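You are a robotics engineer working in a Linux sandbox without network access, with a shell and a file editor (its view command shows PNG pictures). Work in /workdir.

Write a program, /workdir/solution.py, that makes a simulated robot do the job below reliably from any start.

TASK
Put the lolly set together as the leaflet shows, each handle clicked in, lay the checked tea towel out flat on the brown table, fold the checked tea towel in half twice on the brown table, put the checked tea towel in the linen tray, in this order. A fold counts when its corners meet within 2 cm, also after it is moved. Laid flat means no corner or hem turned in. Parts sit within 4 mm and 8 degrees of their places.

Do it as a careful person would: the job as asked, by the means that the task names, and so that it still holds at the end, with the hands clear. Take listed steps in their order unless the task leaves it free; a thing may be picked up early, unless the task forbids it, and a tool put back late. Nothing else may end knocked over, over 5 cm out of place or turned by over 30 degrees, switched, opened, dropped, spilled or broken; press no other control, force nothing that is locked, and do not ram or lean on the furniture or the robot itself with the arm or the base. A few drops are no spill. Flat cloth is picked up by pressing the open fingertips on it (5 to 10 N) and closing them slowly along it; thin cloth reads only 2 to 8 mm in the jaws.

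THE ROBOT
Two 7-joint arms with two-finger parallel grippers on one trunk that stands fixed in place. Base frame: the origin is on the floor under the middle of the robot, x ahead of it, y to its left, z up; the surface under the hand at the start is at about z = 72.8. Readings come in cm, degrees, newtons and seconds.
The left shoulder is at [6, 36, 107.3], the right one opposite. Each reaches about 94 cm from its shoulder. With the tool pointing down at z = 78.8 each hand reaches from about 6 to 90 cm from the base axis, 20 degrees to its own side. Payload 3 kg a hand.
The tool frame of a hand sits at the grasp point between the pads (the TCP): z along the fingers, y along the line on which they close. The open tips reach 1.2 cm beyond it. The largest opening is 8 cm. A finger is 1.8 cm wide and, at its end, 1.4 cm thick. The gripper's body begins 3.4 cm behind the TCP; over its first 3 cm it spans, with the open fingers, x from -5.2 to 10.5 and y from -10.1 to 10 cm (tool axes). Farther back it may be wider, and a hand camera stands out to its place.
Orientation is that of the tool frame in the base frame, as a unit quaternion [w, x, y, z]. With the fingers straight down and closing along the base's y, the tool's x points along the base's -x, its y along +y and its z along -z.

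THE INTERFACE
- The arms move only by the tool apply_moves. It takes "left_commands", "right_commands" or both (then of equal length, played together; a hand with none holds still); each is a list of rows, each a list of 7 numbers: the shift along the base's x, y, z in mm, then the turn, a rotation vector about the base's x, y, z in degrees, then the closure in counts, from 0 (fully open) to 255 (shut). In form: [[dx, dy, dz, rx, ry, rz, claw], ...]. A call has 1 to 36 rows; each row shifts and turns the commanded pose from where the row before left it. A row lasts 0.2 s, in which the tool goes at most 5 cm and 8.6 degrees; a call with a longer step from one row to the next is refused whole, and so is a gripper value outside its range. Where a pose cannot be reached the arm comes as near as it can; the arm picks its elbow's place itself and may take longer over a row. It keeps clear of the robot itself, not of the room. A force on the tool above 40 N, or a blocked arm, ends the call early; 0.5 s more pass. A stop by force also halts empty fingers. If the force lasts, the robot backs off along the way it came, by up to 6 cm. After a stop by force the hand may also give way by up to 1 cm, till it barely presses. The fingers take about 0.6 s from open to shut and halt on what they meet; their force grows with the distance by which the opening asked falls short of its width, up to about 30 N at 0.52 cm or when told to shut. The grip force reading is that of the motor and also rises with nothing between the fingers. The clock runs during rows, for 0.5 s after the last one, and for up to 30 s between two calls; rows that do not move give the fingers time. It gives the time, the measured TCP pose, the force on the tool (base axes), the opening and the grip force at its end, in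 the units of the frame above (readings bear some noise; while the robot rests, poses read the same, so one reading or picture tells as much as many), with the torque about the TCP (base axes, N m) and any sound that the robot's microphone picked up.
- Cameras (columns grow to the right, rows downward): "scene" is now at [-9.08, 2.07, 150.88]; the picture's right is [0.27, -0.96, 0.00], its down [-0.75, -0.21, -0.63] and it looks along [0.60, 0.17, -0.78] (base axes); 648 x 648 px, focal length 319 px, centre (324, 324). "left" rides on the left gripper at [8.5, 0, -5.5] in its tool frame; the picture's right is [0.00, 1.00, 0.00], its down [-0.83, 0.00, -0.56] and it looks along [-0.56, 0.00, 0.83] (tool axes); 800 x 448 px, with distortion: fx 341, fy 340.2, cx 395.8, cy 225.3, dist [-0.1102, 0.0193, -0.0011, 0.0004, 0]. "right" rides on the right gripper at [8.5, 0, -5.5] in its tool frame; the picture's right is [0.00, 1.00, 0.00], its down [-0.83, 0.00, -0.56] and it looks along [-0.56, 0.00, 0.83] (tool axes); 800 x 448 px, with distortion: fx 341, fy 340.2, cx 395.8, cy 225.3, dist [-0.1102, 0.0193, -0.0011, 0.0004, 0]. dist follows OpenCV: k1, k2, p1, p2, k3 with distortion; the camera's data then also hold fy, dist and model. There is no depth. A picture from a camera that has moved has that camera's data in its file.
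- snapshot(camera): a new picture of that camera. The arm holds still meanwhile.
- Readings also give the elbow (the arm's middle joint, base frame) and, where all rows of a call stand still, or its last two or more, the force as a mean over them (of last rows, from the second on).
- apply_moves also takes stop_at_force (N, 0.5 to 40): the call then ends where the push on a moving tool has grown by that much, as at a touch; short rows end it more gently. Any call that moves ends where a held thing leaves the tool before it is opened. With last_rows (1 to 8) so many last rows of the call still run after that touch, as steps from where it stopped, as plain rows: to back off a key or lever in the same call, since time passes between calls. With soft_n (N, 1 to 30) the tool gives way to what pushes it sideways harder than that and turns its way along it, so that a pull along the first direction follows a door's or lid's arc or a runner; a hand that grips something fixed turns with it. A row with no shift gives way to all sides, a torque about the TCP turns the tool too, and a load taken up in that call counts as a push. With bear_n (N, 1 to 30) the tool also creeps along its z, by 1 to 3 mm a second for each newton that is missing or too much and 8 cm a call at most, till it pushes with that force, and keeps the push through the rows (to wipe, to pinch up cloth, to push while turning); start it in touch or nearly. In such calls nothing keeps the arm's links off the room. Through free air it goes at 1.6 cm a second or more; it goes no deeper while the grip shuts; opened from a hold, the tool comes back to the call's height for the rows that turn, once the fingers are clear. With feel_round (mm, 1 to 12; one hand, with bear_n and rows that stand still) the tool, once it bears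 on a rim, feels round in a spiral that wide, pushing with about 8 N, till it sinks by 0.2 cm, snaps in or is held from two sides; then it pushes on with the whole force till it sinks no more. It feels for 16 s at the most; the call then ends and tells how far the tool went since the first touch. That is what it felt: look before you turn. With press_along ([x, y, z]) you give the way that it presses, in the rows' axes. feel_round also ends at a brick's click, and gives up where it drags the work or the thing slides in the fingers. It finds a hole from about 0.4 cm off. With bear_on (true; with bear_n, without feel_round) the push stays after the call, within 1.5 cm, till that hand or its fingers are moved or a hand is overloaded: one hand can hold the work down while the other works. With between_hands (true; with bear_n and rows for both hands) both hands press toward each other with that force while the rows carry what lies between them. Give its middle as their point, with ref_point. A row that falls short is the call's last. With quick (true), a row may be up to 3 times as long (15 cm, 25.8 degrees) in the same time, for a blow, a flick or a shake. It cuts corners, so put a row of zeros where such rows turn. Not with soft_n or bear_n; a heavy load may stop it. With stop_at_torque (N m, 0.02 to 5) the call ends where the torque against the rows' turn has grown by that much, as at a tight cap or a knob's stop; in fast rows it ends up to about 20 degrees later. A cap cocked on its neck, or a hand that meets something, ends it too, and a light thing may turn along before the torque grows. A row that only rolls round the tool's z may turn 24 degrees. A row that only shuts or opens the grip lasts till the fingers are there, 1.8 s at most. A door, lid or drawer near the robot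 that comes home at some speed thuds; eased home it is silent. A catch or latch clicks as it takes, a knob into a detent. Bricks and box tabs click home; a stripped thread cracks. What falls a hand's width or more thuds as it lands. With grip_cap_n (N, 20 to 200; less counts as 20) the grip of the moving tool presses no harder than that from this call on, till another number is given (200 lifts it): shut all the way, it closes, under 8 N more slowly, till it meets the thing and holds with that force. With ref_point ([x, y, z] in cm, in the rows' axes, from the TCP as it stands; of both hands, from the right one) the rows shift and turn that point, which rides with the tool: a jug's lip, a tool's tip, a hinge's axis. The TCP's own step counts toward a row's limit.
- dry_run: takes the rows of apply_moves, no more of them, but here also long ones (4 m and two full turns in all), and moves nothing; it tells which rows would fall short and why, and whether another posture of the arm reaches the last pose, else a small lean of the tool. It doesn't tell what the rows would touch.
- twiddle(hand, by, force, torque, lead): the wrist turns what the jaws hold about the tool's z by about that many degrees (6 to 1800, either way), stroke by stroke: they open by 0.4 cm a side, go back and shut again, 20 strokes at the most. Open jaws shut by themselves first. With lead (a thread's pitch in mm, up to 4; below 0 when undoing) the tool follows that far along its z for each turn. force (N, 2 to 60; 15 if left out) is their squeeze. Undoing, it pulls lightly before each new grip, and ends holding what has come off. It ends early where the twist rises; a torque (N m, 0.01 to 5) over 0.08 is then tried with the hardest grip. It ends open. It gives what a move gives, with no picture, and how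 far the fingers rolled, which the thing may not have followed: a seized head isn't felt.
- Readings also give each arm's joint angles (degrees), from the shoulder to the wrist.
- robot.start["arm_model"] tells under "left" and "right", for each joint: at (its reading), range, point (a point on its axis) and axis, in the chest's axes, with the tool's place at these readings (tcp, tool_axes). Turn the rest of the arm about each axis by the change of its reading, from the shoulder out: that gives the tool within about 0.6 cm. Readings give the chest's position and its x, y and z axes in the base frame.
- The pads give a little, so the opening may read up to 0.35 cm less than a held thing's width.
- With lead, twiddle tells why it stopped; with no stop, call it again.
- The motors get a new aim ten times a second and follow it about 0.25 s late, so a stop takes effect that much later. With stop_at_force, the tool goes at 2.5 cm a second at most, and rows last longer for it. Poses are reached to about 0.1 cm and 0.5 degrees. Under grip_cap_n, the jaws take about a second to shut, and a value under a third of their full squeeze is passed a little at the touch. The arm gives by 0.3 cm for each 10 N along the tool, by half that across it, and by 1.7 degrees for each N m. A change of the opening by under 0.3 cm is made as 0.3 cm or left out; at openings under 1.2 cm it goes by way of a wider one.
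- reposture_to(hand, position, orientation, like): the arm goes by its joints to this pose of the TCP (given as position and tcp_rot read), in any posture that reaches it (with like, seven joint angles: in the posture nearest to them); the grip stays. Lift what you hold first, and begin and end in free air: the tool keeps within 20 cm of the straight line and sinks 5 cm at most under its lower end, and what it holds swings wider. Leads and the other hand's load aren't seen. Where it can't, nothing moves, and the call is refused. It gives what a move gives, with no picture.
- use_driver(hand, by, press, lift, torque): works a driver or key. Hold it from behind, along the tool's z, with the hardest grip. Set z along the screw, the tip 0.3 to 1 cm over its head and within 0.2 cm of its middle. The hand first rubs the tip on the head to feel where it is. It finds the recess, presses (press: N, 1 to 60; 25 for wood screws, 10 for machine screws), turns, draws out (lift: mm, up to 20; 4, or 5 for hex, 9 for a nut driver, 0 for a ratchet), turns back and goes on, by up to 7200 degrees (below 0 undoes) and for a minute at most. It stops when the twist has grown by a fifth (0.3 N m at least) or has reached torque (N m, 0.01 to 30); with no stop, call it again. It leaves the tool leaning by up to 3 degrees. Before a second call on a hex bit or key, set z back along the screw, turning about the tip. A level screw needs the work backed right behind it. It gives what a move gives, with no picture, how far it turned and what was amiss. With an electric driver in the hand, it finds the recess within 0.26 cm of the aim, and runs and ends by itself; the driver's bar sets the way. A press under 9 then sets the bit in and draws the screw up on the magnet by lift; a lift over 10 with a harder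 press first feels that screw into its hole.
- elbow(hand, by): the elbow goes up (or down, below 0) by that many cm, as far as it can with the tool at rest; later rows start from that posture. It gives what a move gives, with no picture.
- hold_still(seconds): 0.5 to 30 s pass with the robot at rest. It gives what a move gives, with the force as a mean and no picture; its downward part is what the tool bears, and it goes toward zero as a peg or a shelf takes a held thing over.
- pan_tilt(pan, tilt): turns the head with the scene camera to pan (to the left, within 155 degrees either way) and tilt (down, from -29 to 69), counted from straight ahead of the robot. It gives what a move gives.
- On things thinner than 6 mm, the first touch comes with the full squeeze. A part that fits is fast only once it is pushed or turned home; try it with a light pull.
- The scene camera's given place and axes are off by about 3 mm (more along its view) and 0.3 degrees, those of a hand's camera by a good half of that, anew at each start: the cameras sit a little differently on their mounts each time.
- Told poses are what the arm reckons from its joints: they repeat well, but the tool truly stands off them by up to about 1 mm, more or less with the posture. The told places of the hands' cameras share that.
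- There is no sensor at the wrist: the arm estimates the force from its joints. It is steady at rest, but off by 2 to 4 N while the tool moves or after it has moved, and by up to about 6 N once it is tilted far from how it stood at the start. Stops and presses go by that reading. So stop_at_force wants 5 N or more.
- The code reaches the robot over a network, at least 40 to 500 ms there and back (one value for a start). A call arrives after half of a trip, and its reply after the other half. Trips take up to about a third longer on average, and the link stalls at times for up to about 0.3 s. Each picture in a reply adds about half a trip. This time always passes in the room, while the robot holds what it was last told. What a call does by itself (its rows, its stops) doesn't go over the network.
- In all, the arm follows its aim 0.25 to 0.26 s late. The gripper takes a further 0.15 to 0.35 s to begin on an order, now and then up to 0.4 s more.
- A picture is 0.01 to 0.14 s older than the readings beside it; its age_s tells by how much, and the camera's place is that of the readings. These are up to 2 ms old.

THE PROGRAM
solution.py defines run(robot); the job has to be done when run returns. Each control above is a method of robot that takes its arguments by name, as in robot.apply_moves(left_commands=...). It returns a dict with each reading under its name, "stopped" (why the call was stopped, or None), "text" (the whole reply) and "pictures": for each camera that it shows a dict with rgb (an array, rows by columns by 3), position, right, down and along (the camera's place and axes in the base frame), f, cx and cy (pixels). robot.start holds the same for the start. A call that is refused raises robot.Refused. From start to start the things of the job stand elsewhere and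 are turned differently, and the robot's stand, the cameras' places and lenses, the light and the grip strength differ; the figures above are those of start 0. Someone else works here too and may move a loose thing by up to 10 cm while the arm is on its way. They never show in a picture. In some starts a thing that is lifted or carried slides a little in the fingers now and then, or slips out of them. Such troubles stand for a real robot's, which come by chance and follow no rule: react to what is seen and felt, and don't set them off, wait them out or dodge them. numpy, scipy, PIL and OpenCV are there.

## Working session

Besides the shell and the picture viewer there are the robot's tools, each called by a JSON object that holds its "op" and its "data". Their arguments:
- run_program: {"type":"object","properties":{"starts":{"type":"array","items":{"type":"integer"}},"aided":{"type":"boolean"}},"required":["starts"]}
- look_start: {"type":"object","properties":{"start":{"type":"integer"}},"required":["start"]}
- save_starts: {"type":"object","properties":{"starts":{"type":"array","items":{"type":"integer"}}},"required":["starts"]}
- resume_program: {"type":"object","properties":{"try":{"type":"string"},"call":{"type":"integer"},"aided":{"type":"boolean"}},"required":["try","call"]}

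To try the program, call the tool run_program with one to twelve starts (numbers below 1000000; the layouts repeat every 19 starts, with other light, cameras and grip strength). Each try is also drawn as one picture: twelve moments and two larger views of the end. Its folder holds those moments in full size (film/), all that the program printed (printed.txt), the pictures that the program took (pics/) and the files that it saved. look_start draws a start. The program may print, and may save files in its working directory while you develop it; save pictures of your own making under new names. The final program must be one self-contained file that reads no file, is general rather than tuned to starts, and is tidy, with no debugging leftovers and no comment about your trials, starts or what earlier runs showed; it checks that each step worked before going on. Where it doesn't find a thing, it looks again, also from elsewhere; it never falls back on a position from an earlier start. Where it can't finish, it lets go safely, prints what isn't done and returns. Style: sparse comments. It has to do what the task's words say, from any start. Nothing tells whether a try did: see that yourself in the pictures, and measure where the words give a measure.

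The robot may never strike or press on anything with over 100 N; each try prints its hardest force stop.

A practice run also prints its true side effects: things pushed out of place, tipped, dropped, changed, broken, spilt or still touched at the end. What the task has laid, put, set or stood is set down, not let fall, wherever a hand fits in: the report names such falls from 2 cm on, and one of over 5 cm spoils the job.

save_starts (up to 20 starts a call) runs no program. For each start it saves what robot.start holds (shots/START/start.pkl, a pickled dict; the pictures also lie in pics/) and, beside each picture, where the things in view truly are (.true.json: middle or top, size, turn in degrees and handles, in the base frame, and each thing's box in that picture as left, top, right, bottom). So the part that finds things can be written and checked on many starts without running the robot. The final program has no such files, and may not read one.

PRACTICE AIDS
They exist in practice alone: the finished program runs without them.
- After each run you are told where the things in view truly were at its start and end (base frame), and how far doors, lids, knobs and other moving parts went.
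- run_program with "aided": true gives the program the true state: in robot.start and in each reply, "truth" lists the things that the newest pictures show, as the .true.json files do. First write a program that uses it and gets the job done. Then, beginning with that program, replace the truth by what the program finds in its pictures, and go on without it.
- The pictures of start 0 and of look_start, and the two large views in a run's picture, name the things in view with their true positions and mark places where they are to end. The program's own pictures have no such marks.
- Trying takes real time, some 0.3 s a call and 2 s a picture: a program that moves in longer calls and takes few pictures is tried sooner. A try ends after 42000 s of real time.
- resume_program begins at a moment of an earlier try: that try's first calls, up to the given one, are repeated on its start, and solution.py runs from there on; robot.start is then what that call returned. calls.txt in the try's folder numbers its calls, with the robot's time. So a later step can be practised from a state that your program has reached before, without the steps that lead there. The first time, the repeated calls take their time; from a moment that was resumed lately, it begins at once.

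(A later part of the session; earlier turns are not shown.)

```bash
cd /workdir && wc -l src/*.py && cat src/32_towel.py
```

```text
   281 src/00_core.py
    44 src/01_dev.py
   139 src/05_rig.py
   182 src/10_vision.py
    83 src/12_models.py
    90 src/14_fit.py
   208 src/16_world.py
   300 src/18_room.py
    86 src/20_grasps.py
   455 src/22_lolly.py
   104 src/30_cloth.py
   392 src/32_towel.py
    76 src/33_flat.py
   103 src/34_fold.py
   181 src/35_rim.py
    45 src/36_stow.py
    55 src/90_run.py
     7 src/95_dev.py
  2831 total
# ---------------------------------------------------------------- handling the towel

class Stance:
    """How a hand stands on the towel to pinch up a ridge."""

    def __init__(self, cost, tool, joints, turn):
        self.cost, self.tool, self.joints, self.turn = cost, tool, joints, turn


def heeled(tool, way):
    """The tool tipped by a degree, so that its rear finger stands lower."""
    return frame(tool[:3, 3], Rotation.from_rotvec(np.cross(way, Z), degrees=True).as_matrix() @ tool[:3, :3])


class Towel:
    """Moves of the hands on the towel, about a clear site on the table.

    A grip is a spot, the way that the pinched ridge runs from it and the opening of the jaws.
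    """

    ROLL_ROOM = 80

    def __init__(self, room):
        self.room, self.rig, self.held = room, room.rig, room.pinched
        self.site = room.towel_site()
        self.edge = -(inverse(room.table.pose) @ self.site)[0, 3]
        self.centre = float(np.clip(-self.site[1, 3], -8, 8))

    def near(self):
        """How far ahead the near hem is to lie, so that the hands still get at the far one."""
        nears = np.linspace(self.edge - 0.7, max(self.edge + 3, -2 - SHORT / 2), 5)
        return min(nears, key=lambda near: self.pinch_plan(self.hem_grips(apply(self.site, CORNERS + (near + SHORT / 2 + 1.5) * X), 1))[0] - near / 4)

    @property
    def apart(self):
        return norm(self.tips("left") - self.tips("right"))

    @property
    def pull(self):
        return (self.rig.force("right") - self.rig.force("left")) @ self.way(0, 1) / 2

    def at(self, ahead, left, height=0.0):
        return apply(self.site, [ahead, left, height])

    def way(self, ahead, left, up=0.0):
        return self.site[:3, :3] @ unit([ahead, left, up])

    def tips(self, hand):
        return backed(self.rig.pose(hand), -TIP)[:3, 3]

    def overview(self):
        self.room.park()
        for turn in (0, 25, -25):
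            self.rig.turn_head(bearing(self.at(9, 0)) + turn, 50)
            picture = self.rig.look("scene")
            self.room.heap = find_heap(picture, self.room.table)
            with contextlib.suppress(Failure):
                return Outline(self.room, picture)
        raise Failure("the towel is not on the table")

    def close_view(self, hand, target, inward, distance, height=0.2):
        stances = self.stances(hand, target + 2 * inward, inward, 6.0)
        yaw = bearing(inward) + (stances[0].turn if stances else 0)
        pictures = self.room.look_at(hand, target + 0.2 * distance * heading(yaw), distance, [yaw], lean=-18)
        if not pictures:
            raise Failure(f"the {hand} camera cannot be brought over the towel")
        return Outline(self.room, pictures[0], height)

    def stances(self, hand, spot, ridge, width, *motions):
        room, arm, options = self.room, self.rig.arms[hand], list(itertools.product((0, 180), (0, 12, -12, 24, -24, 35, -35)))
        tools = [backed(down(spot, bearing(ridge) + turn, lean), TIP) for turn, lean in options]
        tools = [shifted(tool, (room.z - fingers(tool, width)[0].lowest) * Z) for tool in tools]
        joints, slack = arm.solve(tools)
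        for motion in (*motions, *(frame(6 * Z) @ motion for motion in (np.eye(4), *motions[-1:]))):
            slack = np.minimum(slack, arm.solve(motion @ tools, joints)[1])
        points, found = room.obstacles(), []
        for (turn, lean), tool, q, spare in zip(options, tools, joints, slack):
            if spare > 4:
                parts = [part for motion in (np.eye(4), *motions) for part in hand_parts(motion @ tool, width)]
                free = min(clearance(parts, points), room.arm_room(hand, q, points), parts[-1].lowest - room.z - 1)
                cost = abs(lean) / 40 + turn / 900 + max(20 - spare, 0) / 20 + max(self.ROLL_ROOM - arm.roll_room(q), 0) / 50
                found.append(Stance(cost + tightness(free, 1.0), tool, q, turn))
        return sorted((s for s in found if s.cost < np.inf), key=lambda s: s.cost)

    def together(self, choices):
        """The cost of the stances, one for each hand, that go together best, and those stances."""
        best = np.inf, None
        for stances in itertools.product(*choices.values()):
            cost, plan = sum(s.cost for s in stances), dict(zip(choices, stances))
            if cost < best[0]:
                cost += tightness(self.room.room_between({h: plan[h].joints if h in plan else self.rig.joints(h) for h in HANDS}), 4.0)
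                best = min(best, (cost, plan), key=lambda b: b[0])
        return best

    def pinch_plan(self, grips):
        return self.together({hand: self.stances(hand, *grip) for hand, grip in grips.items()})

    def touch(self, plan, widths):
        room, rig = self.room, self.rig
        if not plan:
            raise Failure("the hands cannot get at the towel")
        rig.asked.update(zip(plan, widths))
        room.travel({h: shifted(s.tool, 5 * Z) for h, s in plan.items()}, {h: s.joints for h, s in plan.items()})
        rig.move_both({h: shifted(s.tool, 1.3 * Z) for h, s in plan.items()}, speed=0.5, settle=0, stop_at_force=7)
        for hand, stance in plan.items():
            rig.probe(hand, shifted(stance.tool, -0.6 * Z), 0.16, 6)

    def pinch(self, grips, across=np.zeros(3)):
        """Pinches up ridges. Given the way across from the left hand, only the outer fingers move, and the cloth between them rests."""
        rig, (_, plan) = self.rig, self.pinch_plan(grips)
        for hand, stance in (plan or {}).items():
            stance.tool = heeled(stance.tool, SIDE[hand] * across)
        self.touch(plan, [grip[2] for grip in grips.values()])
        touched = np.array([rig.place(h)[2] - s.tool[2, 3] for h, s in plan.items()])  #D
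        self.work_on_cloth(plan, 0.0, across)
        rig.move_both({hand: shifted(rig.pose(hand), 0.8 * Z) for hand in plan})
        log("pinch", *plan, "w", np.array([g[2] for g in grips.values()]), "touch", touched, "lean", [(round(angle_between(s.tool[:3, 2], -Z)), s.turn) for s in plan.values()], [rig.opening(h) for h in plan])  #D
        self.held.update({hand: stance.turn for hand, stance in plan.items()})
        self.check_holds()

    def pinch_sides(self, grips, across=np.zeros(3)):
        """Pinches the flat towel with both hands; if either gets no thin ridge, it is smoothed out again."""
        try:
            self.pinch(grips, across)
        except Failure:
            if max(self.tips(hand)[2] for hand in HANDS) > self.room.z + 2:
                raise
        if len(self.held) == 2 and max(map(self.rig.opening, HANDS)) < 0.9:
            return True
        log("MISSED")  #D
        self.held.clear()
        self.rig.move_both({hand: shifted(self.rig.pose(hand), -0.7 * Z) for hand in HANDS}, speed=0.3)
        self.work_on_cloth(HANDS, RIDGE + 1, across)
        self.lift_off()
        return False

    def work_on_cloth(self, hands, width, across):
        """Brings the jaws slowly to an opening while they bear on the cloth; the arms go a row behind them."""
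        rig, rows = self.rig, {hand: [] for hand in hands}
        count = int(2 * max(abs(rig.asked[hand] - width) for hand in hands)) + 2
        for hand in hands:
            widths = np.pad(np.linspace(rig.asked[hand], width, count), (4, 2), "edge")
            for step, rig.asked[hand] in zip(np.diff(widths), widths[2:]):
                rows[hand].append(rig.row(hand, -step / 2 * SIDE[hand] * across))
        if rig.send(rows, bear_n=6, press_along=[0, 0, -1]):
            log("   SPIKE", rig.state["stopped"][:80])  #D
            rig.grip(hands, width)

    def check_holds(self):
        lost = [hand for hand in self.held if self.rig.opening(hand) < 0.06]
        for hand in lost:
            del self.held[hand]
        if lost:
            self.rig.grip(lost, 3.0)
            raise Failure(f"the towel is not in the {lost[0]} hand")

    def holds(self, hand, point, ridge, last):
        """Stances that bring the fingertips to a point, those first in which the tool leans and turns least."""
        room, arm = self.room, self.rig.arms[hand]
        wished = down(point, bearing(ridge), 90 - angle_between(ridge, Z)) @ frame(R=rot(Z, last.turn))
        hinge = np.cross(point - arm.shoulder, Z)
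        turns = np.array(list(itertools.product((0, 12, 25, 40, 55, 70, -15, -30, -45), (0, 25, -25, 55, -55, 95, -95, 140, -140))))
        tools = [backed(frame(point, rot(hinge, tilt) @ rot(Z, spin) @ wished[:3, :3]), TIP) for tilt, spin in turns]
        tools = [shifted(t, max(0.0, point[2] - min(f.lowest for f in fingers(t, 1.0))) * Z) for t in tools]
        joints, slack = arm.solve(tools, last.joints)
        if (slack > 3).mean() < 0.2:
            joints, slack = arm.solve(tools)
        costs = np.abs(turns) @ [1, 1.2] + 2 * np.maximum(16 - slack, 0) + np.maximum(np.abs(joints - last.joints).max(1) - 110, 0)
        points = room.obstacles()
        for k in np.argsort(costs):
            parts = hand_parts(tools[k], 1.0)
            if slack[k] > 3 and min(clearance(parts, points), room.arm_room(hand, joints[k], points), parts[-1].lowest - room.z) > 0.3:
                yield Stance(costs[k] / 40, tools[k], joints[k], last.turn)

    def track(self, ways, plan):
        """Costs and stances along ways, whose stops are points for the fingertips with the way that the pinched ridge is to run."""
        for stops in zip(*ways.values()):
            cost, plan = self.together({h: itertools.islice(self.holds(h, *stop, plan[h]), 9) for h, stop in zip(ways, stops)})
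            if plan is None:
                raise Failure("the arms cannot take the towel where it should go")
            yield cost, plan

    def carry(self, ways, speed=3.0, smooth=6, **options):
        track = list(self.track(ways, {h: Stance(0, self.rig.pose(h), self.rig.joints(h), self.held[h]) for h in ways}))
        goals = {hand: [plan[hand].tool for _, plan in track] for hand in ways}
        stopped = self.rig.move_both(goals, speed=speed, smooth=smooth, **options)
        self.check_holds()
        if not (stopped and options):
            self.room.check(stopped, {})
            self.room.go({hand: poses[-1] for hand, poses in goals.items() if not self.rig.is_at(hand, poses[-1])})

    def release(self, hands, width=6.0):
        hands = list(hands)
        self.rig.grip(hands, width, wait=3)
        for hand in hands:
            self.held.pop(hand, None)
        self.room.go({hand: shifted(backed(self.rig.pose(hand), 2), 4 * Z) for hand in hands}, speed=1.5)

    def lift_off(self):
        self.rig.move_both({hand: shifted(self.rig.pose(hand), 5 * Z) for hand in HANDS}, speed=1.5)

    def put_down(self):
        """Lowers onto the table whatever the hands still hold of the towel."""
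        for ahead in (4, 0, 8):
            with contextlib.suppress(Failure):
                self.check_holds()
                if self.held:
                    lefts = {h: -8 + 9 * SIDE[h] * (len(self.held) - 1) for h in self.held}
                    self.room.park(set(HANDS) - set(self.held))
                    self.carry({h: [(self.at(ahead, left, height), self.way(0, -SIDE[h]))
                                    for height in (max(self.tips(h)[2] - self.room.z, 38), 4)] for h, left in lefts.items()}, speed=2.0)
                break
        self.release(self.held) if self.held else None

    def hem_grips(self, corners, side):
        """Grips beside the corners of the far hem (side 1) or the near one (side -1)."""
        ends = corners[::side][:2]
        axes = midway(*ends)[:3, :3]
        return {h: (end - axes @ [side * NIP, SIDE[h] * (RIDGE / 2 + 1.35), 0], -side * axes[:, 0], RIDGE) for h, end in zip(HANDS, ends)}

    def tauten(self, most):
        """Draws the held hem straight without stretching it; returns half the distance that the hands are to keep."""
        pulls = [self.pull]  #D
        for goal in np.arange(most, self.apart + 0.3, -1.2)[::-1]:
            self.rig.move_both({h: shifted(self.rig.pose(h), (goal - self.apart) / 2 * self.way(0, SIDE[h])) for h in HANDS}, settle=2)
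            pulls.append(self.pull)  #D
            if self.pull > 4.5:
                break
        log("   taut", self.apart, np.round(pulls, 1))  #D
        return self.apart / 2 - max(self.pull - 1.5, 0) / 8

    def middle_grips(self, corners, width, depth):
        """Both ways to give the hands the middles of two opposite sides."""
        ends = (corners[::2] + corners[1::2]) / 2
        line = unit(ends[1] - ends[0])
        grips = [(ends[0] + depth * line, line, width), (ends[1] - depth * line, -line, width)]
        return [dict(zip(HANDS, order)) for order in (grips, grips[::-1])]

    def measure(self, corners, height=0.2):
        """Looks closely at the corners, two with each hand; returns where they are and how much each lacks of its tip."""
        self.room.park()
        grips = min(self.middle_grips(corners, 6.0, 0.0), key=lambda g: self.pinch_plan(g)[0])
        found, lacks, inwards = corners.copy(), np.zeros(4), inwards_of(corners)
        for hand, (middle, line, _) in grips.items():
            self.room.park([OTHER[hand]])
            outline = self.close_view(hand, middle, line, 0.55 * norm(corners[0] - corners[1]), height)
            for k in np.argsort(norm(corners - middle))[:2]:
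                found[k] = outline.square(outline.corner_like(corners[k], inwards[k], 6.0).tip, inwards[k])
                lacks[k] = -outline.reach(found[k], inwards[k])
        true(self, f"measured {' '.join('%.1f,%.1f' % tuple(p[:2]) for p in apply(inverse(self.site), found))} sides {sides_of(found)} lacks {lacks} |")  #D
        return found, lacks


class Spreading(Towel):
    """Lets gravity find the corners, then lays the towel down by one long edge."""

    def spread(self):
        """Returns the corners of the towel once it lies flat."""
        for attempt in range(5):
            if attempt >= PAR["spreads"]: break  #D
            try:
                outline = self.overview()
                if attempt or outline.area < 0.85 * LONG * SHORT:
                    self.unfold(outline)
                    self.lay_out()
                return Flattening(self.room).flatten()
            except Failure as trouble:
                true(self, f"TROUBLE {trouble}")  #D
                self.put_down()
        raise Failure("the towel does not come to lie flat")

    def take_corner(self, hand, tip, inward, within):
        for depth in (1.6, 2.0, 2.6):
            outline = self.close_view(hand, tip, inward, 18 + within)
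            corner = outline.corner_like(tip, inward, within)
            true(self, f"corner {hand} {apply(inverse(self.site), corner.tip)[:2]} {bearing(corner.inward):.0f} angle {corner.angle:.0f} off {norm(corner.tip - tip):.1f} |", None)  #D
            spot, width = outline.span(corner, depth)
            others = set(self.held)
            try:
                return self.pinch({hand: (spot, corner.inward, min(width + 1.2, OPEN))})
            except Failure:
                if set(self.held) != others:
                    raise
                tip, inward = corner.tip, corner.inward
                self.room.go({hand: self.room.raised(self.rig.pose(hand), 7)})
        raise Failure(f"the {hand} hand gets no hold of the towel")

    def unfold(self, outline):
        hand = self.take_any(outline)
        for _ in range(7):
            length = self.take_lowest(hand)
            hand = OTHER[hand]
            if length > 44 and self.stretch() > DIAGONAL - 7:
                hand = self.show_flaps()
                self.release([hand])
                self.take_corner(hand, self.at(self.edge + 5, self.centre / 2 + 10.5 * SIDE[hand]), self.way(1, 0), 9.0)
                return
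        raise Failure("the towel does not come open")

    def take_any(self, outline):
        plans = [(self.pinch_plan({hand: (c.tip + 2 * c.inward, c.inward, OPEN)})[0] + abs(c.angle - 80) / 60, hand, c)
                 for c in outline.corners(150) for hand in HANDS]
        for _, hand, corner in sorted(plans, key=lambda plan: plan[0])[:3]:
            with contextlib.suppress(Failure):
                self.room.park([OTHER[hand]])
                self.take_corner(hand, corner.tip, corner.inward, 7.0)
                return hand
        raise Failure("no corner of the towel can be taken")

    def take_lowest(self, hand):
        """Hangs the towel from one hand, trails its lowest corner on the table and takes that with the other.

        Returns how long the towel hung down.
        """
        other, side = OTHER[hand], SIDE[hand]
        inward = self.way(0, -side)
        if other in self.held:
            self.carry({h: [(self.at(0, self.centre + 14 * SIDE[h], 20 if h == hand else 10), self.way(0, -SIDE[h]))] for h in HANDS})
            self.release([other])
        self.room.park([other])
        feet = [self.at(0, self.centre + side * left) for left in range(-14, 12, 2)]
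        foot = next((f for f in feet if self.rig.arms[hand].span(f) < 80), feet[-1])
        self.carry({hand: [(at_height(self.rig.place(hand), self.room.z + 36), inward), (foot + (DIAGONAL + 3) * Z, inward)]})
        length = self.hanging_length(hand)
        true(self, f"hang {length:.1f} |", None)  #D
        self.carry({hand: [(foot - way * inward + max(length + height, 14) * Z, inward)
                           for way, height in ((0, 1), (28, -13), (42, -24))]}, speed=2.2)
        if abs(self.rig.joints(hand)[4]) > 110:
            # High up, the wrist may have gone round its straight posture.
            self.rig.reposture(hand, self.rig.pose(hand))
        rim = Outline(self.room, self.rig.look("scene")).points
        self.take_corner(other, rim[np.argmax(rim @ inward)], -inward, 8.0)
        return length

    def hanging_length(self, hand):
        picture, top = self.rig.look("scene"), self.rig.place(hand)
        try:
            rim = Outline(self.room, picture).points
        except Failure:
            return DIAGONAL / 2
        heights = picture.on_plane(picture.project(rim), top, unit(at_height(top - picture.eye, 0)))[:, 2]
        return float(np.clip(top[2] - TIP - heights.min(), DIAGONAL / 2, DIAGONAL - 1))

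    def diagonal(self, *stops):
        return {h: [(self.at(ahead, self.centre / 2 + SIDE[h] * half, height), self.way(0, -SIDE[h])) for ahead, half, height in stops]
                for h in HANDS}

    def stretch(self):
        """Pulls the towel taut between the hands; returns their distance."""
        half = min(self.apart / 2, 21)
        self.carry(self.diagonal((0, half - 2, 28), (13, half, 37)))
        for _ in range(3):
            self.carry(self.diagonal((13, DIAGONAL / 2 - 2.5, 35)), stop_at_force=9)
            if not self.rig.state["stopped"] or self.pull > 2.5:
                break
        log("stretch", 2 * half, self.apart, self.pull, bool(self.rig.state["stopped"]))  #D
        return self.apart

    def show_flaps(self):
        """Draws the free corners of the diagonally held towel over the table's rim; returns the hand next to the upper one."""
        self.carry(self.diagonal((self.edge - 6, 27.5, 35)), speed=2.0)
        self.rig.rest(1.5)
        self.carry(self.diagonal((self.edge - 6, 27.5, 20)), speed=2.0, smooth=2)
        self.carry(self.diagonal((self.edge + 25, 27, 13), (self.edge + 31, 25.5, 7)), speed=2.0, smooth=3)
        return self.upper_flap(Outline(self.room, self.rig.look("scene")))

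    def upper_flap(self, outline):
        """Tells the upper flap by the slant of the stripes beyond the notch between the two free corners."""
        lanes = np.array([[self.at(self.edge + ahead, self.centre / 2 + left) for ahead in range(1, 25)] for left in range(-18, 19)])
        starts = np.cumprod(~outline.covers(lanes[:, :-1]), axis=1).sum(1)
        k = np.argmax(starts - np.maximum(np.minimum.accumulate(starts), np.minimum.accumulate(starts[::-1])[::-1])
                      - np.abs(np.arange(-18, 19)) / 8)
        notch = lanes[k, starts[k]]
        slant = wrap(outline.weave(notch + 7 * self.way(1, 0), 7) - bearing(self.way(1, 0)), 90)
        true(self, f"flaps {slant:.0f} |", None)  #D
        return "right" if slant < 0 else "left"

    def long_edge(self, half, *stops):
        return {h: [(self.at(ahead, SIDE[h] * half, height), self.way(1, -SIDE[h])) for ahead, height in stops] for h in HANDS}

    def lay_out(self):
        """Hangs the towel from its long edge and draws it onto the site from behind."""
        self.carry(self.long_edge(19.7, (-3, 25), (18, SHORT + 3)))
        half = self.tauten(LONG - 2.4)
        self.carry(self.long_edge(half, (22, SHORT + 0.5)), smooth=2)
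        self.rig.rest(1.0)
        true(self, "EDGE"); self.rig.look("left"); self.rig.look("right")  #D
        self.carry(self.long_edge(half - 0.1, (14, SHORT - 5), (self.near + 5, 5), (self.near, 0.6)), speed=3.0, smooth=3)
        self.release(HANDS)
```

```bash
cd /workdir && cat src/33_flat.py src/35_rim.py
```

```text
class Flattening(Towel):
    """Hangs the towel from whichever long hem lies better, so that the rest falls open, until nothing is turned in."""

    ROLL_ROOM = 20

    def flatten(self):
        side, (corners, flaws) = -1, self.inspect()
        for step in range(6):
            if flaws.max() < 0.7 + 0.1 * step:
                break
            side = min((1, -1), key=lambda s: flaws[::s][:2].max() + 0.5 * (s == side) + self.pinch_plan(self.hem_grips(corners, s))[0] / 8)
            self.iron(corners, side)
            corners, flaws = self.inspect()
        if flaws.max() > 1.3:
            raise Failure("the towel does not come to lie flat")
        return corners

    def inspect(self):
        """Where the corners should be, and by how much the cloth falls short at each of them or along the hems beside it."""
        outline = self.overview()
        pose, length, width = outline.sheet()
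        inwards, rim = inwards_of(apply(pose, CORNERS)), cKDTree(outline.points)
        ends = outline.points[np.argmin(outline.points @ inwards.T, axis=0)]
        corners = np.array([outline.square(*corner) for corner in zip(ends, inwards)])
        flaws, share = ((ends - corners) * inwards).sum(1), outline.area / (LONG * SHORT)
        true(self, f"SHEET {share:.2f} {length:.1f} {width:.1f} lacks {flaws} sides {sides_of(corners)} at {apply(inverse(self.site), pose[:3, 3])[:2]} {gap(pose, self.site)[1]:.0f} |", None)  #D
        if share < 0.6 or gap(pose, self.site)[1] > 30:
            raise Failure("the towel has not opened out")
        try:
            corners, flaws = self.measure(corners)
        except Failure:
            flaws = np.maximum(flaws, 1.4)
        slack = np.abs(sides_of(corners) - [LONG, SHORT] * 2)
        flaws = np.max([flaws, slack[[0, 0, 2, 2]] - 0.2, np.minimum(slack[[3, 1, 1, 3]], 1.4)], axis=0)
        for first, last in zip(ends, np.roll(ends, -1, 0)):
            hem = np.linspace(first, last, 20)[2:-2]
            dents, nearest = rim.query(hem)
            dents *= ~outline.covers(hem) & outline.sure[nearest]
            np.maximum.at(flaws, cKDTree(ends).query(hem)[1], dents - 0.8)
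        log("FLAWS", flaws)  #D
        return corners, flaws

    def hem(self, side, half, *stops):
        return {h: [(self.at(ahead, SIDE[h] * half, height), self.way(-side, 0)) for ahead, height in stops] for h in HANDS}

    def iron(self, corners, side):
        """Hangs the towel from two ridges in a long hem, draws it onto the site and spreads the ridges out again."""
        rig, grips, across = self.rig, self.hem_grips(corners, side), self.way(0, -1)
        log("IRON", side)  #D
        if not self.pinch_sides(grips, unit(grips["right"][0] - grips["left"][0])):
            return
        if side > 0:
            end = self.near + SHORT - NIP
            lift, lay = ((0, 16), (self.edge + 6, 33), (self.edge - 3, 36)), ((self.edge - 3, 22), (self.edge + 14, 10))
        else:
            end = max(self.near, self.edge + 0.5) + NIP
            lift, lay = ((-3, 22), (18, SHORT + 2), (22, SHORT)), ((14, SHORT - 6),)
        self.carry(self.hem(side, self.apart / 2 - 0.2, *lift), speed=2.5, smooth=4, settle=5)
        half = self.tauten(LONG - 2 * RIDGE - 1)
        true(self, f"HUNG")  #D
        self.carry(self.hem(side, half, *lay, (end - 4 * side, 4), (end, 1)), speed=2.2, smooth=3)
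        choices = {h: self.stances(h, self.at(end, SIDE[h] * half), self.way(-side, 0), 0.0, frame(-3.5 * SIDE[h] * across)) for h in HANDS}
        _, plan = self.together({h: [s for s in choices[h] if s.turn == self.held[h]] for h in HANDS})
        if not plan:
            log("NO TOUCHDOWN")  #D
            self.release(HANDS)
            return
        rig.move_both({h: shifted(heeled(s.tool, SIDE[h] * across), 0.9 * Z) for h, s in plan.items()}, speed=1.0, turn=5.0)
        for hand in HANDS:
            rig.probe(hand, shifted(rig.pose(hand), -1.5 * Z), 0.16, 6)
        true(self, f"DOWN {np.array([rig.place(h)[2] - s.tool[2, 3] for h, s in plan.items()])} {[round(angle_between(s.tool[:3, 2], -Z)) for s in plan.values()]}")  #D
        self.held.clear()
        self.work_on_cloth(HANDS, RIDGE + 1, across)
        self.lift_off()


class Rim(Towel):
    """Takes all layers of the folded towel by their faces where one side of it sticks out over the table's rim.

    A side is a frame in the middle of that side, with its x into the cloth. A stop tells how far ahead of a side
    and how high the near fingertips are, how far the tools lean and, optionally, how wide the jaws are.
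    """

    OVERHANG, SPAN, BITE = 2.5, 10.5, 3.6
    IN_TRAY = frame(-8.0 * X)
    hems = "left"
    TRAY_STOPS = (12, 22, 35), (14.5, 16.3, 35), (12, 12.3, 35), (5.5, 4.2, 22), (BITE, 1.9, 22)

    @property
    def rim(self):
        return self.room.rim

    def abreast(self, side, ahead, height, lean=0.0, width=0.0, span=SPAN):
        return {h: backed(side @ frame((ahead, SIDE[h] * span, height), rot(Y, -lean)) @ down(width / 2 * X, -90 * SIDE[h]), TIP)
                for h in HANDS}

    def follow(self, side, *stops, **options):
        tools = [self.abreast(side, *stop) for stop in stops]
        stopped = self.rig.move_both({h: [t[h] for t in tools] for h in HANDS}, **options)
        self.check_holds()
        self.room.check(stopped, tools[-1])

    def work_jaws(self, side, first, last, rows):
        """Goes evenly from one stop to the next, opening included; the jaws are told a row ahead, as they begin late."""
        stops = np.linspace(first, last, rows + 1)
        tools = [self.abreast(side, *stop) for stop in [*stops, last]]
        self.room.check(self.rig.play({h: [t[h] for t in tools] for h in HANDS}, [*stops[1:, 3], last[3], last[3]]), {})

    def feel(self):
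        room, rig, site = self.room, self.rig, self.room.rim_site()
        seen = max((site @ frame(left * Y) for left in range(-12, 7)), key=room.elbow_room)
        rig.asked.update(left=0.0, right=0.0)
        room.travel(self.abreast(seen, 0, 10))
        for hand in HANDS:
            for ahead in (-3.5, -6, -8.5):
                room.go({hand: self.abreast(seen, ahead, 2)[hand]}, speed=1.5)
                if not rig.probe(hand, self.abreast(seen, ahead, -1.2)[hand], 0.4, 7):
                    break
                room.go({hand: shifted(rig.pose(hand), 2 * Z)})
            if self.tips(hand)[2] > room.z - 0.6 or not rig.probe(hand, self.abreast(seen, 4, -1.2)[hand], 0.3, 6):
                raise Failure("the table's rim is not where it was seen")
        log("felt", *(apply(inverse(seen), self.tips(h))[0] + 1.42 for h in HANDS), site[:3, 3])  #D
        felt = midway(*(at_height(self.tips(h), room.z) for h in HANDS)) @ frame(1.42 * X)
        room.rim = felt @ frame((inverse(felt) @ site)[1, 3] * Y)
        room.table.pose = felt @ frame((0.7, (inverse(felt) @ room.table.pose)[1, 3], 0))
        self.follow(felt, (-2.2, -1), (-2.2, 2), (0, 10), speed=1.5)

    def draw_out(self, side):
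        """Slides the towel under the fingertips until that side of it overhangs."""
        rig, depth = self.rig, self.OVERHANG + 2.1
        rig.asked.update(left=0.0, right=0.0)
        self.room.travel(self.abreast(side, depth, 10))
        side = self.side_below(side)
        self.follow(side, (depth, 2), speed=0.8)
        for hand, tool in self.abreast(side, depth, -0.6).items():
            rig.probe(hand, tool, 0.16, 6)
        way = [blend(side, self.rim @ frame(-self.OVERHANG * X), share) @ inverse(side) for share in np.linspace(0, 1, 7)[1:]]
        stopped = rig.move_both({h: [motion @ rig.pose(h) for motion in way] for h in HANDS},
                                speed=0.8, turn=3.0, settle=2, bear_n=4, press_along=[0, 0, -1])
        self.room.check(stopped, {})
        self.follow(self.rim, (2.1, 6), speed=1.5)
        errs(self, "at rim", "left")  #D

    def clears_plate(self, *stop):
        bodies = [Thing(GRIPPER, tool) for tool in self.abreast(self.rim, *stop).values()]
        return Thing(PLATE, np.eye(4)).distance(skin_of(bodies)).min() > 0.45

    def scoop(self):
        """Slips the near fingers under the overhang from the sides, lifts it with the backs of their pads and shuts the jaws on it."""
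        rig = self.rig
        lean, dip = next((s for s in SCOOPS if self.clears_plate(-0.45, -s[1], s[0], OPEN, 15.5)), SCOOPS[-1])
        last = next((angle for angle in (lean, lean - 6) if self.clears_plate(-0.3, 0.4, angle)), 15)
        last = PAR.get("last", last)  #D
        rig.asked.update(left=OPEN, right=OPEN)
        # Leaning high up takes the wrists round their straight posture.
        self.room.travel(self.abreast(self.rim, 12, 25, 10))
        self.follow(self.rim, (10, 22, lean, OPEN), (4, 8, lean, OPEN), (-0.45, 3, lean, OPEN, 15.5), speed=1.5, turn=4.0)
        self.follow(self.rim, (-0.45, -dip, lean, OPEN, 15.5), speed=0.6, settle=2)
        self.follow(self.rim, (-0.45, -dip, lean, OPEN), speed=0.6, settle=2)
        errs(self, f"under {lean} {last}", "left"); rig.look("right")  #D
        self.follow(self.rim, (-0.3, 0.4, lean, OPEN), speed=0.3)
        self.held.update(left=0, right=0)
        self.work_jaws(self.rim, (-0.3, 0.4, lean, OPEN), (-0.3, 0.4, last, 0), 12)
        errs(self, "shut", "left"); rig.look("right")  #D
        self.follow(self.rim, (5, 6, max(last, 25)), (14, 21, max(last, 25)), speed=1.5, smooth=3)

    def let_go(self, side, height, lean):
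        """Lays the held side down and draws the near fingers out from under it."""
        self.follow(side, (self.BITE, height, lean), speed=0.8, smooth=2)
        errs(self, "down", "left")  #D
        self.held.clear()
        self.work_jaws(side, (self.BITE, height, lean, 0), (self.BITE - 0.5, height, lean, 4), 6)
        self.follow(side, (0, height, lean, 4), (-0.6, height + 2, lean, 4), (1, height + 10, 10, 4), speed=0.7)
        errs(self, "let go", None)  #D

    def check_packet(self, side, floor=0.0):
        """A layer that sticks out makes the folded towel longer or wider than a quarter."""
        hems = [apply(inverse(side), Outline(self.room, self.rig.look(hand), floor + 0.5).hems) for hand in HANDS]
        hems = [np.vstack([points[SIDE[hand] * points[:, 1] > 7], 5 * X]) for hand, points in zip(HANDS, hems)]
        lengths = np.array([np.ptp(points[:, 0]) for points in hems])
        width = hems[0][:, 1].max() - hems[1][:, 1].min()
        errs(self, f"PACKET {lengths} {width:.1f} |", None)  #D
        if np.abs(lengths - SHORT / 2).max() > 2 or abs(width - LONG / 2) > 2:
            raise Failure("the second fold is askew")

    def side_below(self, guess, outward=0.0):
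        """The side whose corners the hands' cameras see under them, measured from the towel's own corners."""
        corners = {}
        for hand in HANDS:
            outline, ahead, across = Outline(self.room, self.rig.look(hand)), guess[:3, 0], -SIDE[hand] * guess[:3, 1]
            tip = outline.corner_like(guess[:3, 3] - LONG / 4 * across, unit(ahead + across), 5.0).tip
            corners[hand] = tip - sum(outline.reach(tip, way) * way for way in (ahead, across))
        errs(self, f"below {np.ravel(apply(inverse(self.site), [*corners.values()])[:, :2])} |", None)  #D
        if abs(norm(corners["left"] - corners["right"]) - LONG / 2) > 2.5:
            raise Failure("a side of the folded towel does not lie straight")
        return frame(corners[self.hems], midway(*corners.values())[:3, :3]) @ frame((outward - LONG / 4) * SIDE[self.hems] * Y)

    def fold_again(self, side, hems):
        """Hangs the towel from one end, draws its lower half onto the table and lays the upper half back over it."""
        self.hems = hems
        self.draw_out(side)
        self.scoop()
        self.follow(self.rim, (10, SHORT), (-4, SHORT), speed=2.0, turn=4.0, smooth=3)
        self.rig.rest(2.0)
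        self.follow(self.rim, (-4, SHORT - 7), speed=1.5, smooth=2)
        self.follow(self.rim, (27.5, 15.3, 20), speed=2.0, smooth=4)
        self.follow(self.rim, (20.5, 15, 25), (14.5, 10.5, 25), speed=1.4, smooth=4)
        side = self.side_below(self.rim @ frame(3.5 * X), 0.3)
        self.follow(side, (7.5, 7.6, 25), (5.5, 4.5, 25), speed=0.8, smooth=2)
        side = self.side_below(side, 0.3)
        self.let_go(side, 1.6, 25)
        self.check_packet(side)
        return side

    def berth(self):
        """The nearest place for the tray at which both hands reach into it; its x runs across the tray."""
        room, now, options = self.room, self.room.tray.pose, []
        things = room.obstacles(room.tray)
        taken = np.vstack([things[things[:, 2] < room.z + 1], apply(self.rim, PACKET.skin - self.OVERHANG * X)])
        kept = np.vstack([taken, apply(self.rim, PACKET.skin * [0.6, 1.25, 1] - 3 * X)])
        for ahead, left, turn in itertools.product(range(12, 40, 2), range(-4, 44, 2), range(-30, 41, 10)):
            place = self.rim @ frame((ahead, left, 0), rot(Z, turn))
            pose = min((place @ frame(R=rot(Z, quarter)) for quarter in (90, -90)), key=lambda p: gap(p, now)[1])
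            overhang = max(-room.rim_distance(apply(pose, TRAY.corners)).min(), 0)
            if overhang < 3 and clearance([Thing(TRAY, pose)], kept) > 2.5 \
                    and clearance([Thing(TRAY, blend(now, pose, share)) for share in (0.25, 0.5, 0.75)], taken) > 1.5:
                options.append(((sum(gap(pose, now)) + abs(turn)) / 100 + (overhang / 3) ** 2, place))
        tools = [[self.abreast(place @ self.IN_TRAY, *stop) for stop in self.TRAY_STOPS] for _, place in options]
        costs, joints = np.array([cost for cost, _ in options]), {}
        for hand, arm in self.rig.arms.items() if options else ():
            angles, slack = arm.solve([[stop[hand] for stop in stops] for stops in tools])
            joints[hand], slack = angles.reshape(len(tools), -1, 7), slack.reshape(len(tools), -1).min(1)
            costs += np.where(slack < 4, np.inf, np.maximum(20 - slack, 0) / 15)
        for k in np.argsort(costs)[:np.isfinite(costs).sum()]:
            if all(clearance(hand_parts(stop["left"], 1.6) + hand_parts(stop["right"], 1.6), things) > 2
                   and room.room_between({h: joints[h][k, n] for h in HANDS}) > 2 for n, stop in enumerate(tools[k])):
                log("berth", costs[k], apply(inverse(self.rim), options[k][1][:3, 3])[:2], round(gap(options[k][1], self.rim)[1]))  #D
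                return options[k][1]
        raise Failure("there is no place for the tray within both arms' reach")

    def lay_in(self, berth):
        tray = min((self.room.tray.pose @ frame(R=rot(Z, quarter)) for quarter in (90, -90)), key=lambda place: gap(place, berth)[1])
        self.scoop()
        side, (over, inside, *along, last) = tray @ self.IN_TRAY, self.TRAY_STOPS
        self.follow(blend(self.rim, side, 0.5), over, speed=2.0, turn=4.0, smooth=2)
        self.follow(side, over, speed=2.0, turn=4.0, smooth=3)
        self.rig.rest(2.0)
        self.follow(side, inside, speed=0.8, smooth=2, settle=4)
        errs(self, "inside", "left")  #D
        self.follow(side, *along, speed=1.5, smooth=3)
        self.let_go(side, *last[1:])
        self.check_packet(side, TRAY_FLOOR)


SCOOPS = (40, 3.0), (35, 2.7), (30, 2.4), (26, 2.1), (22, 2.0)
```

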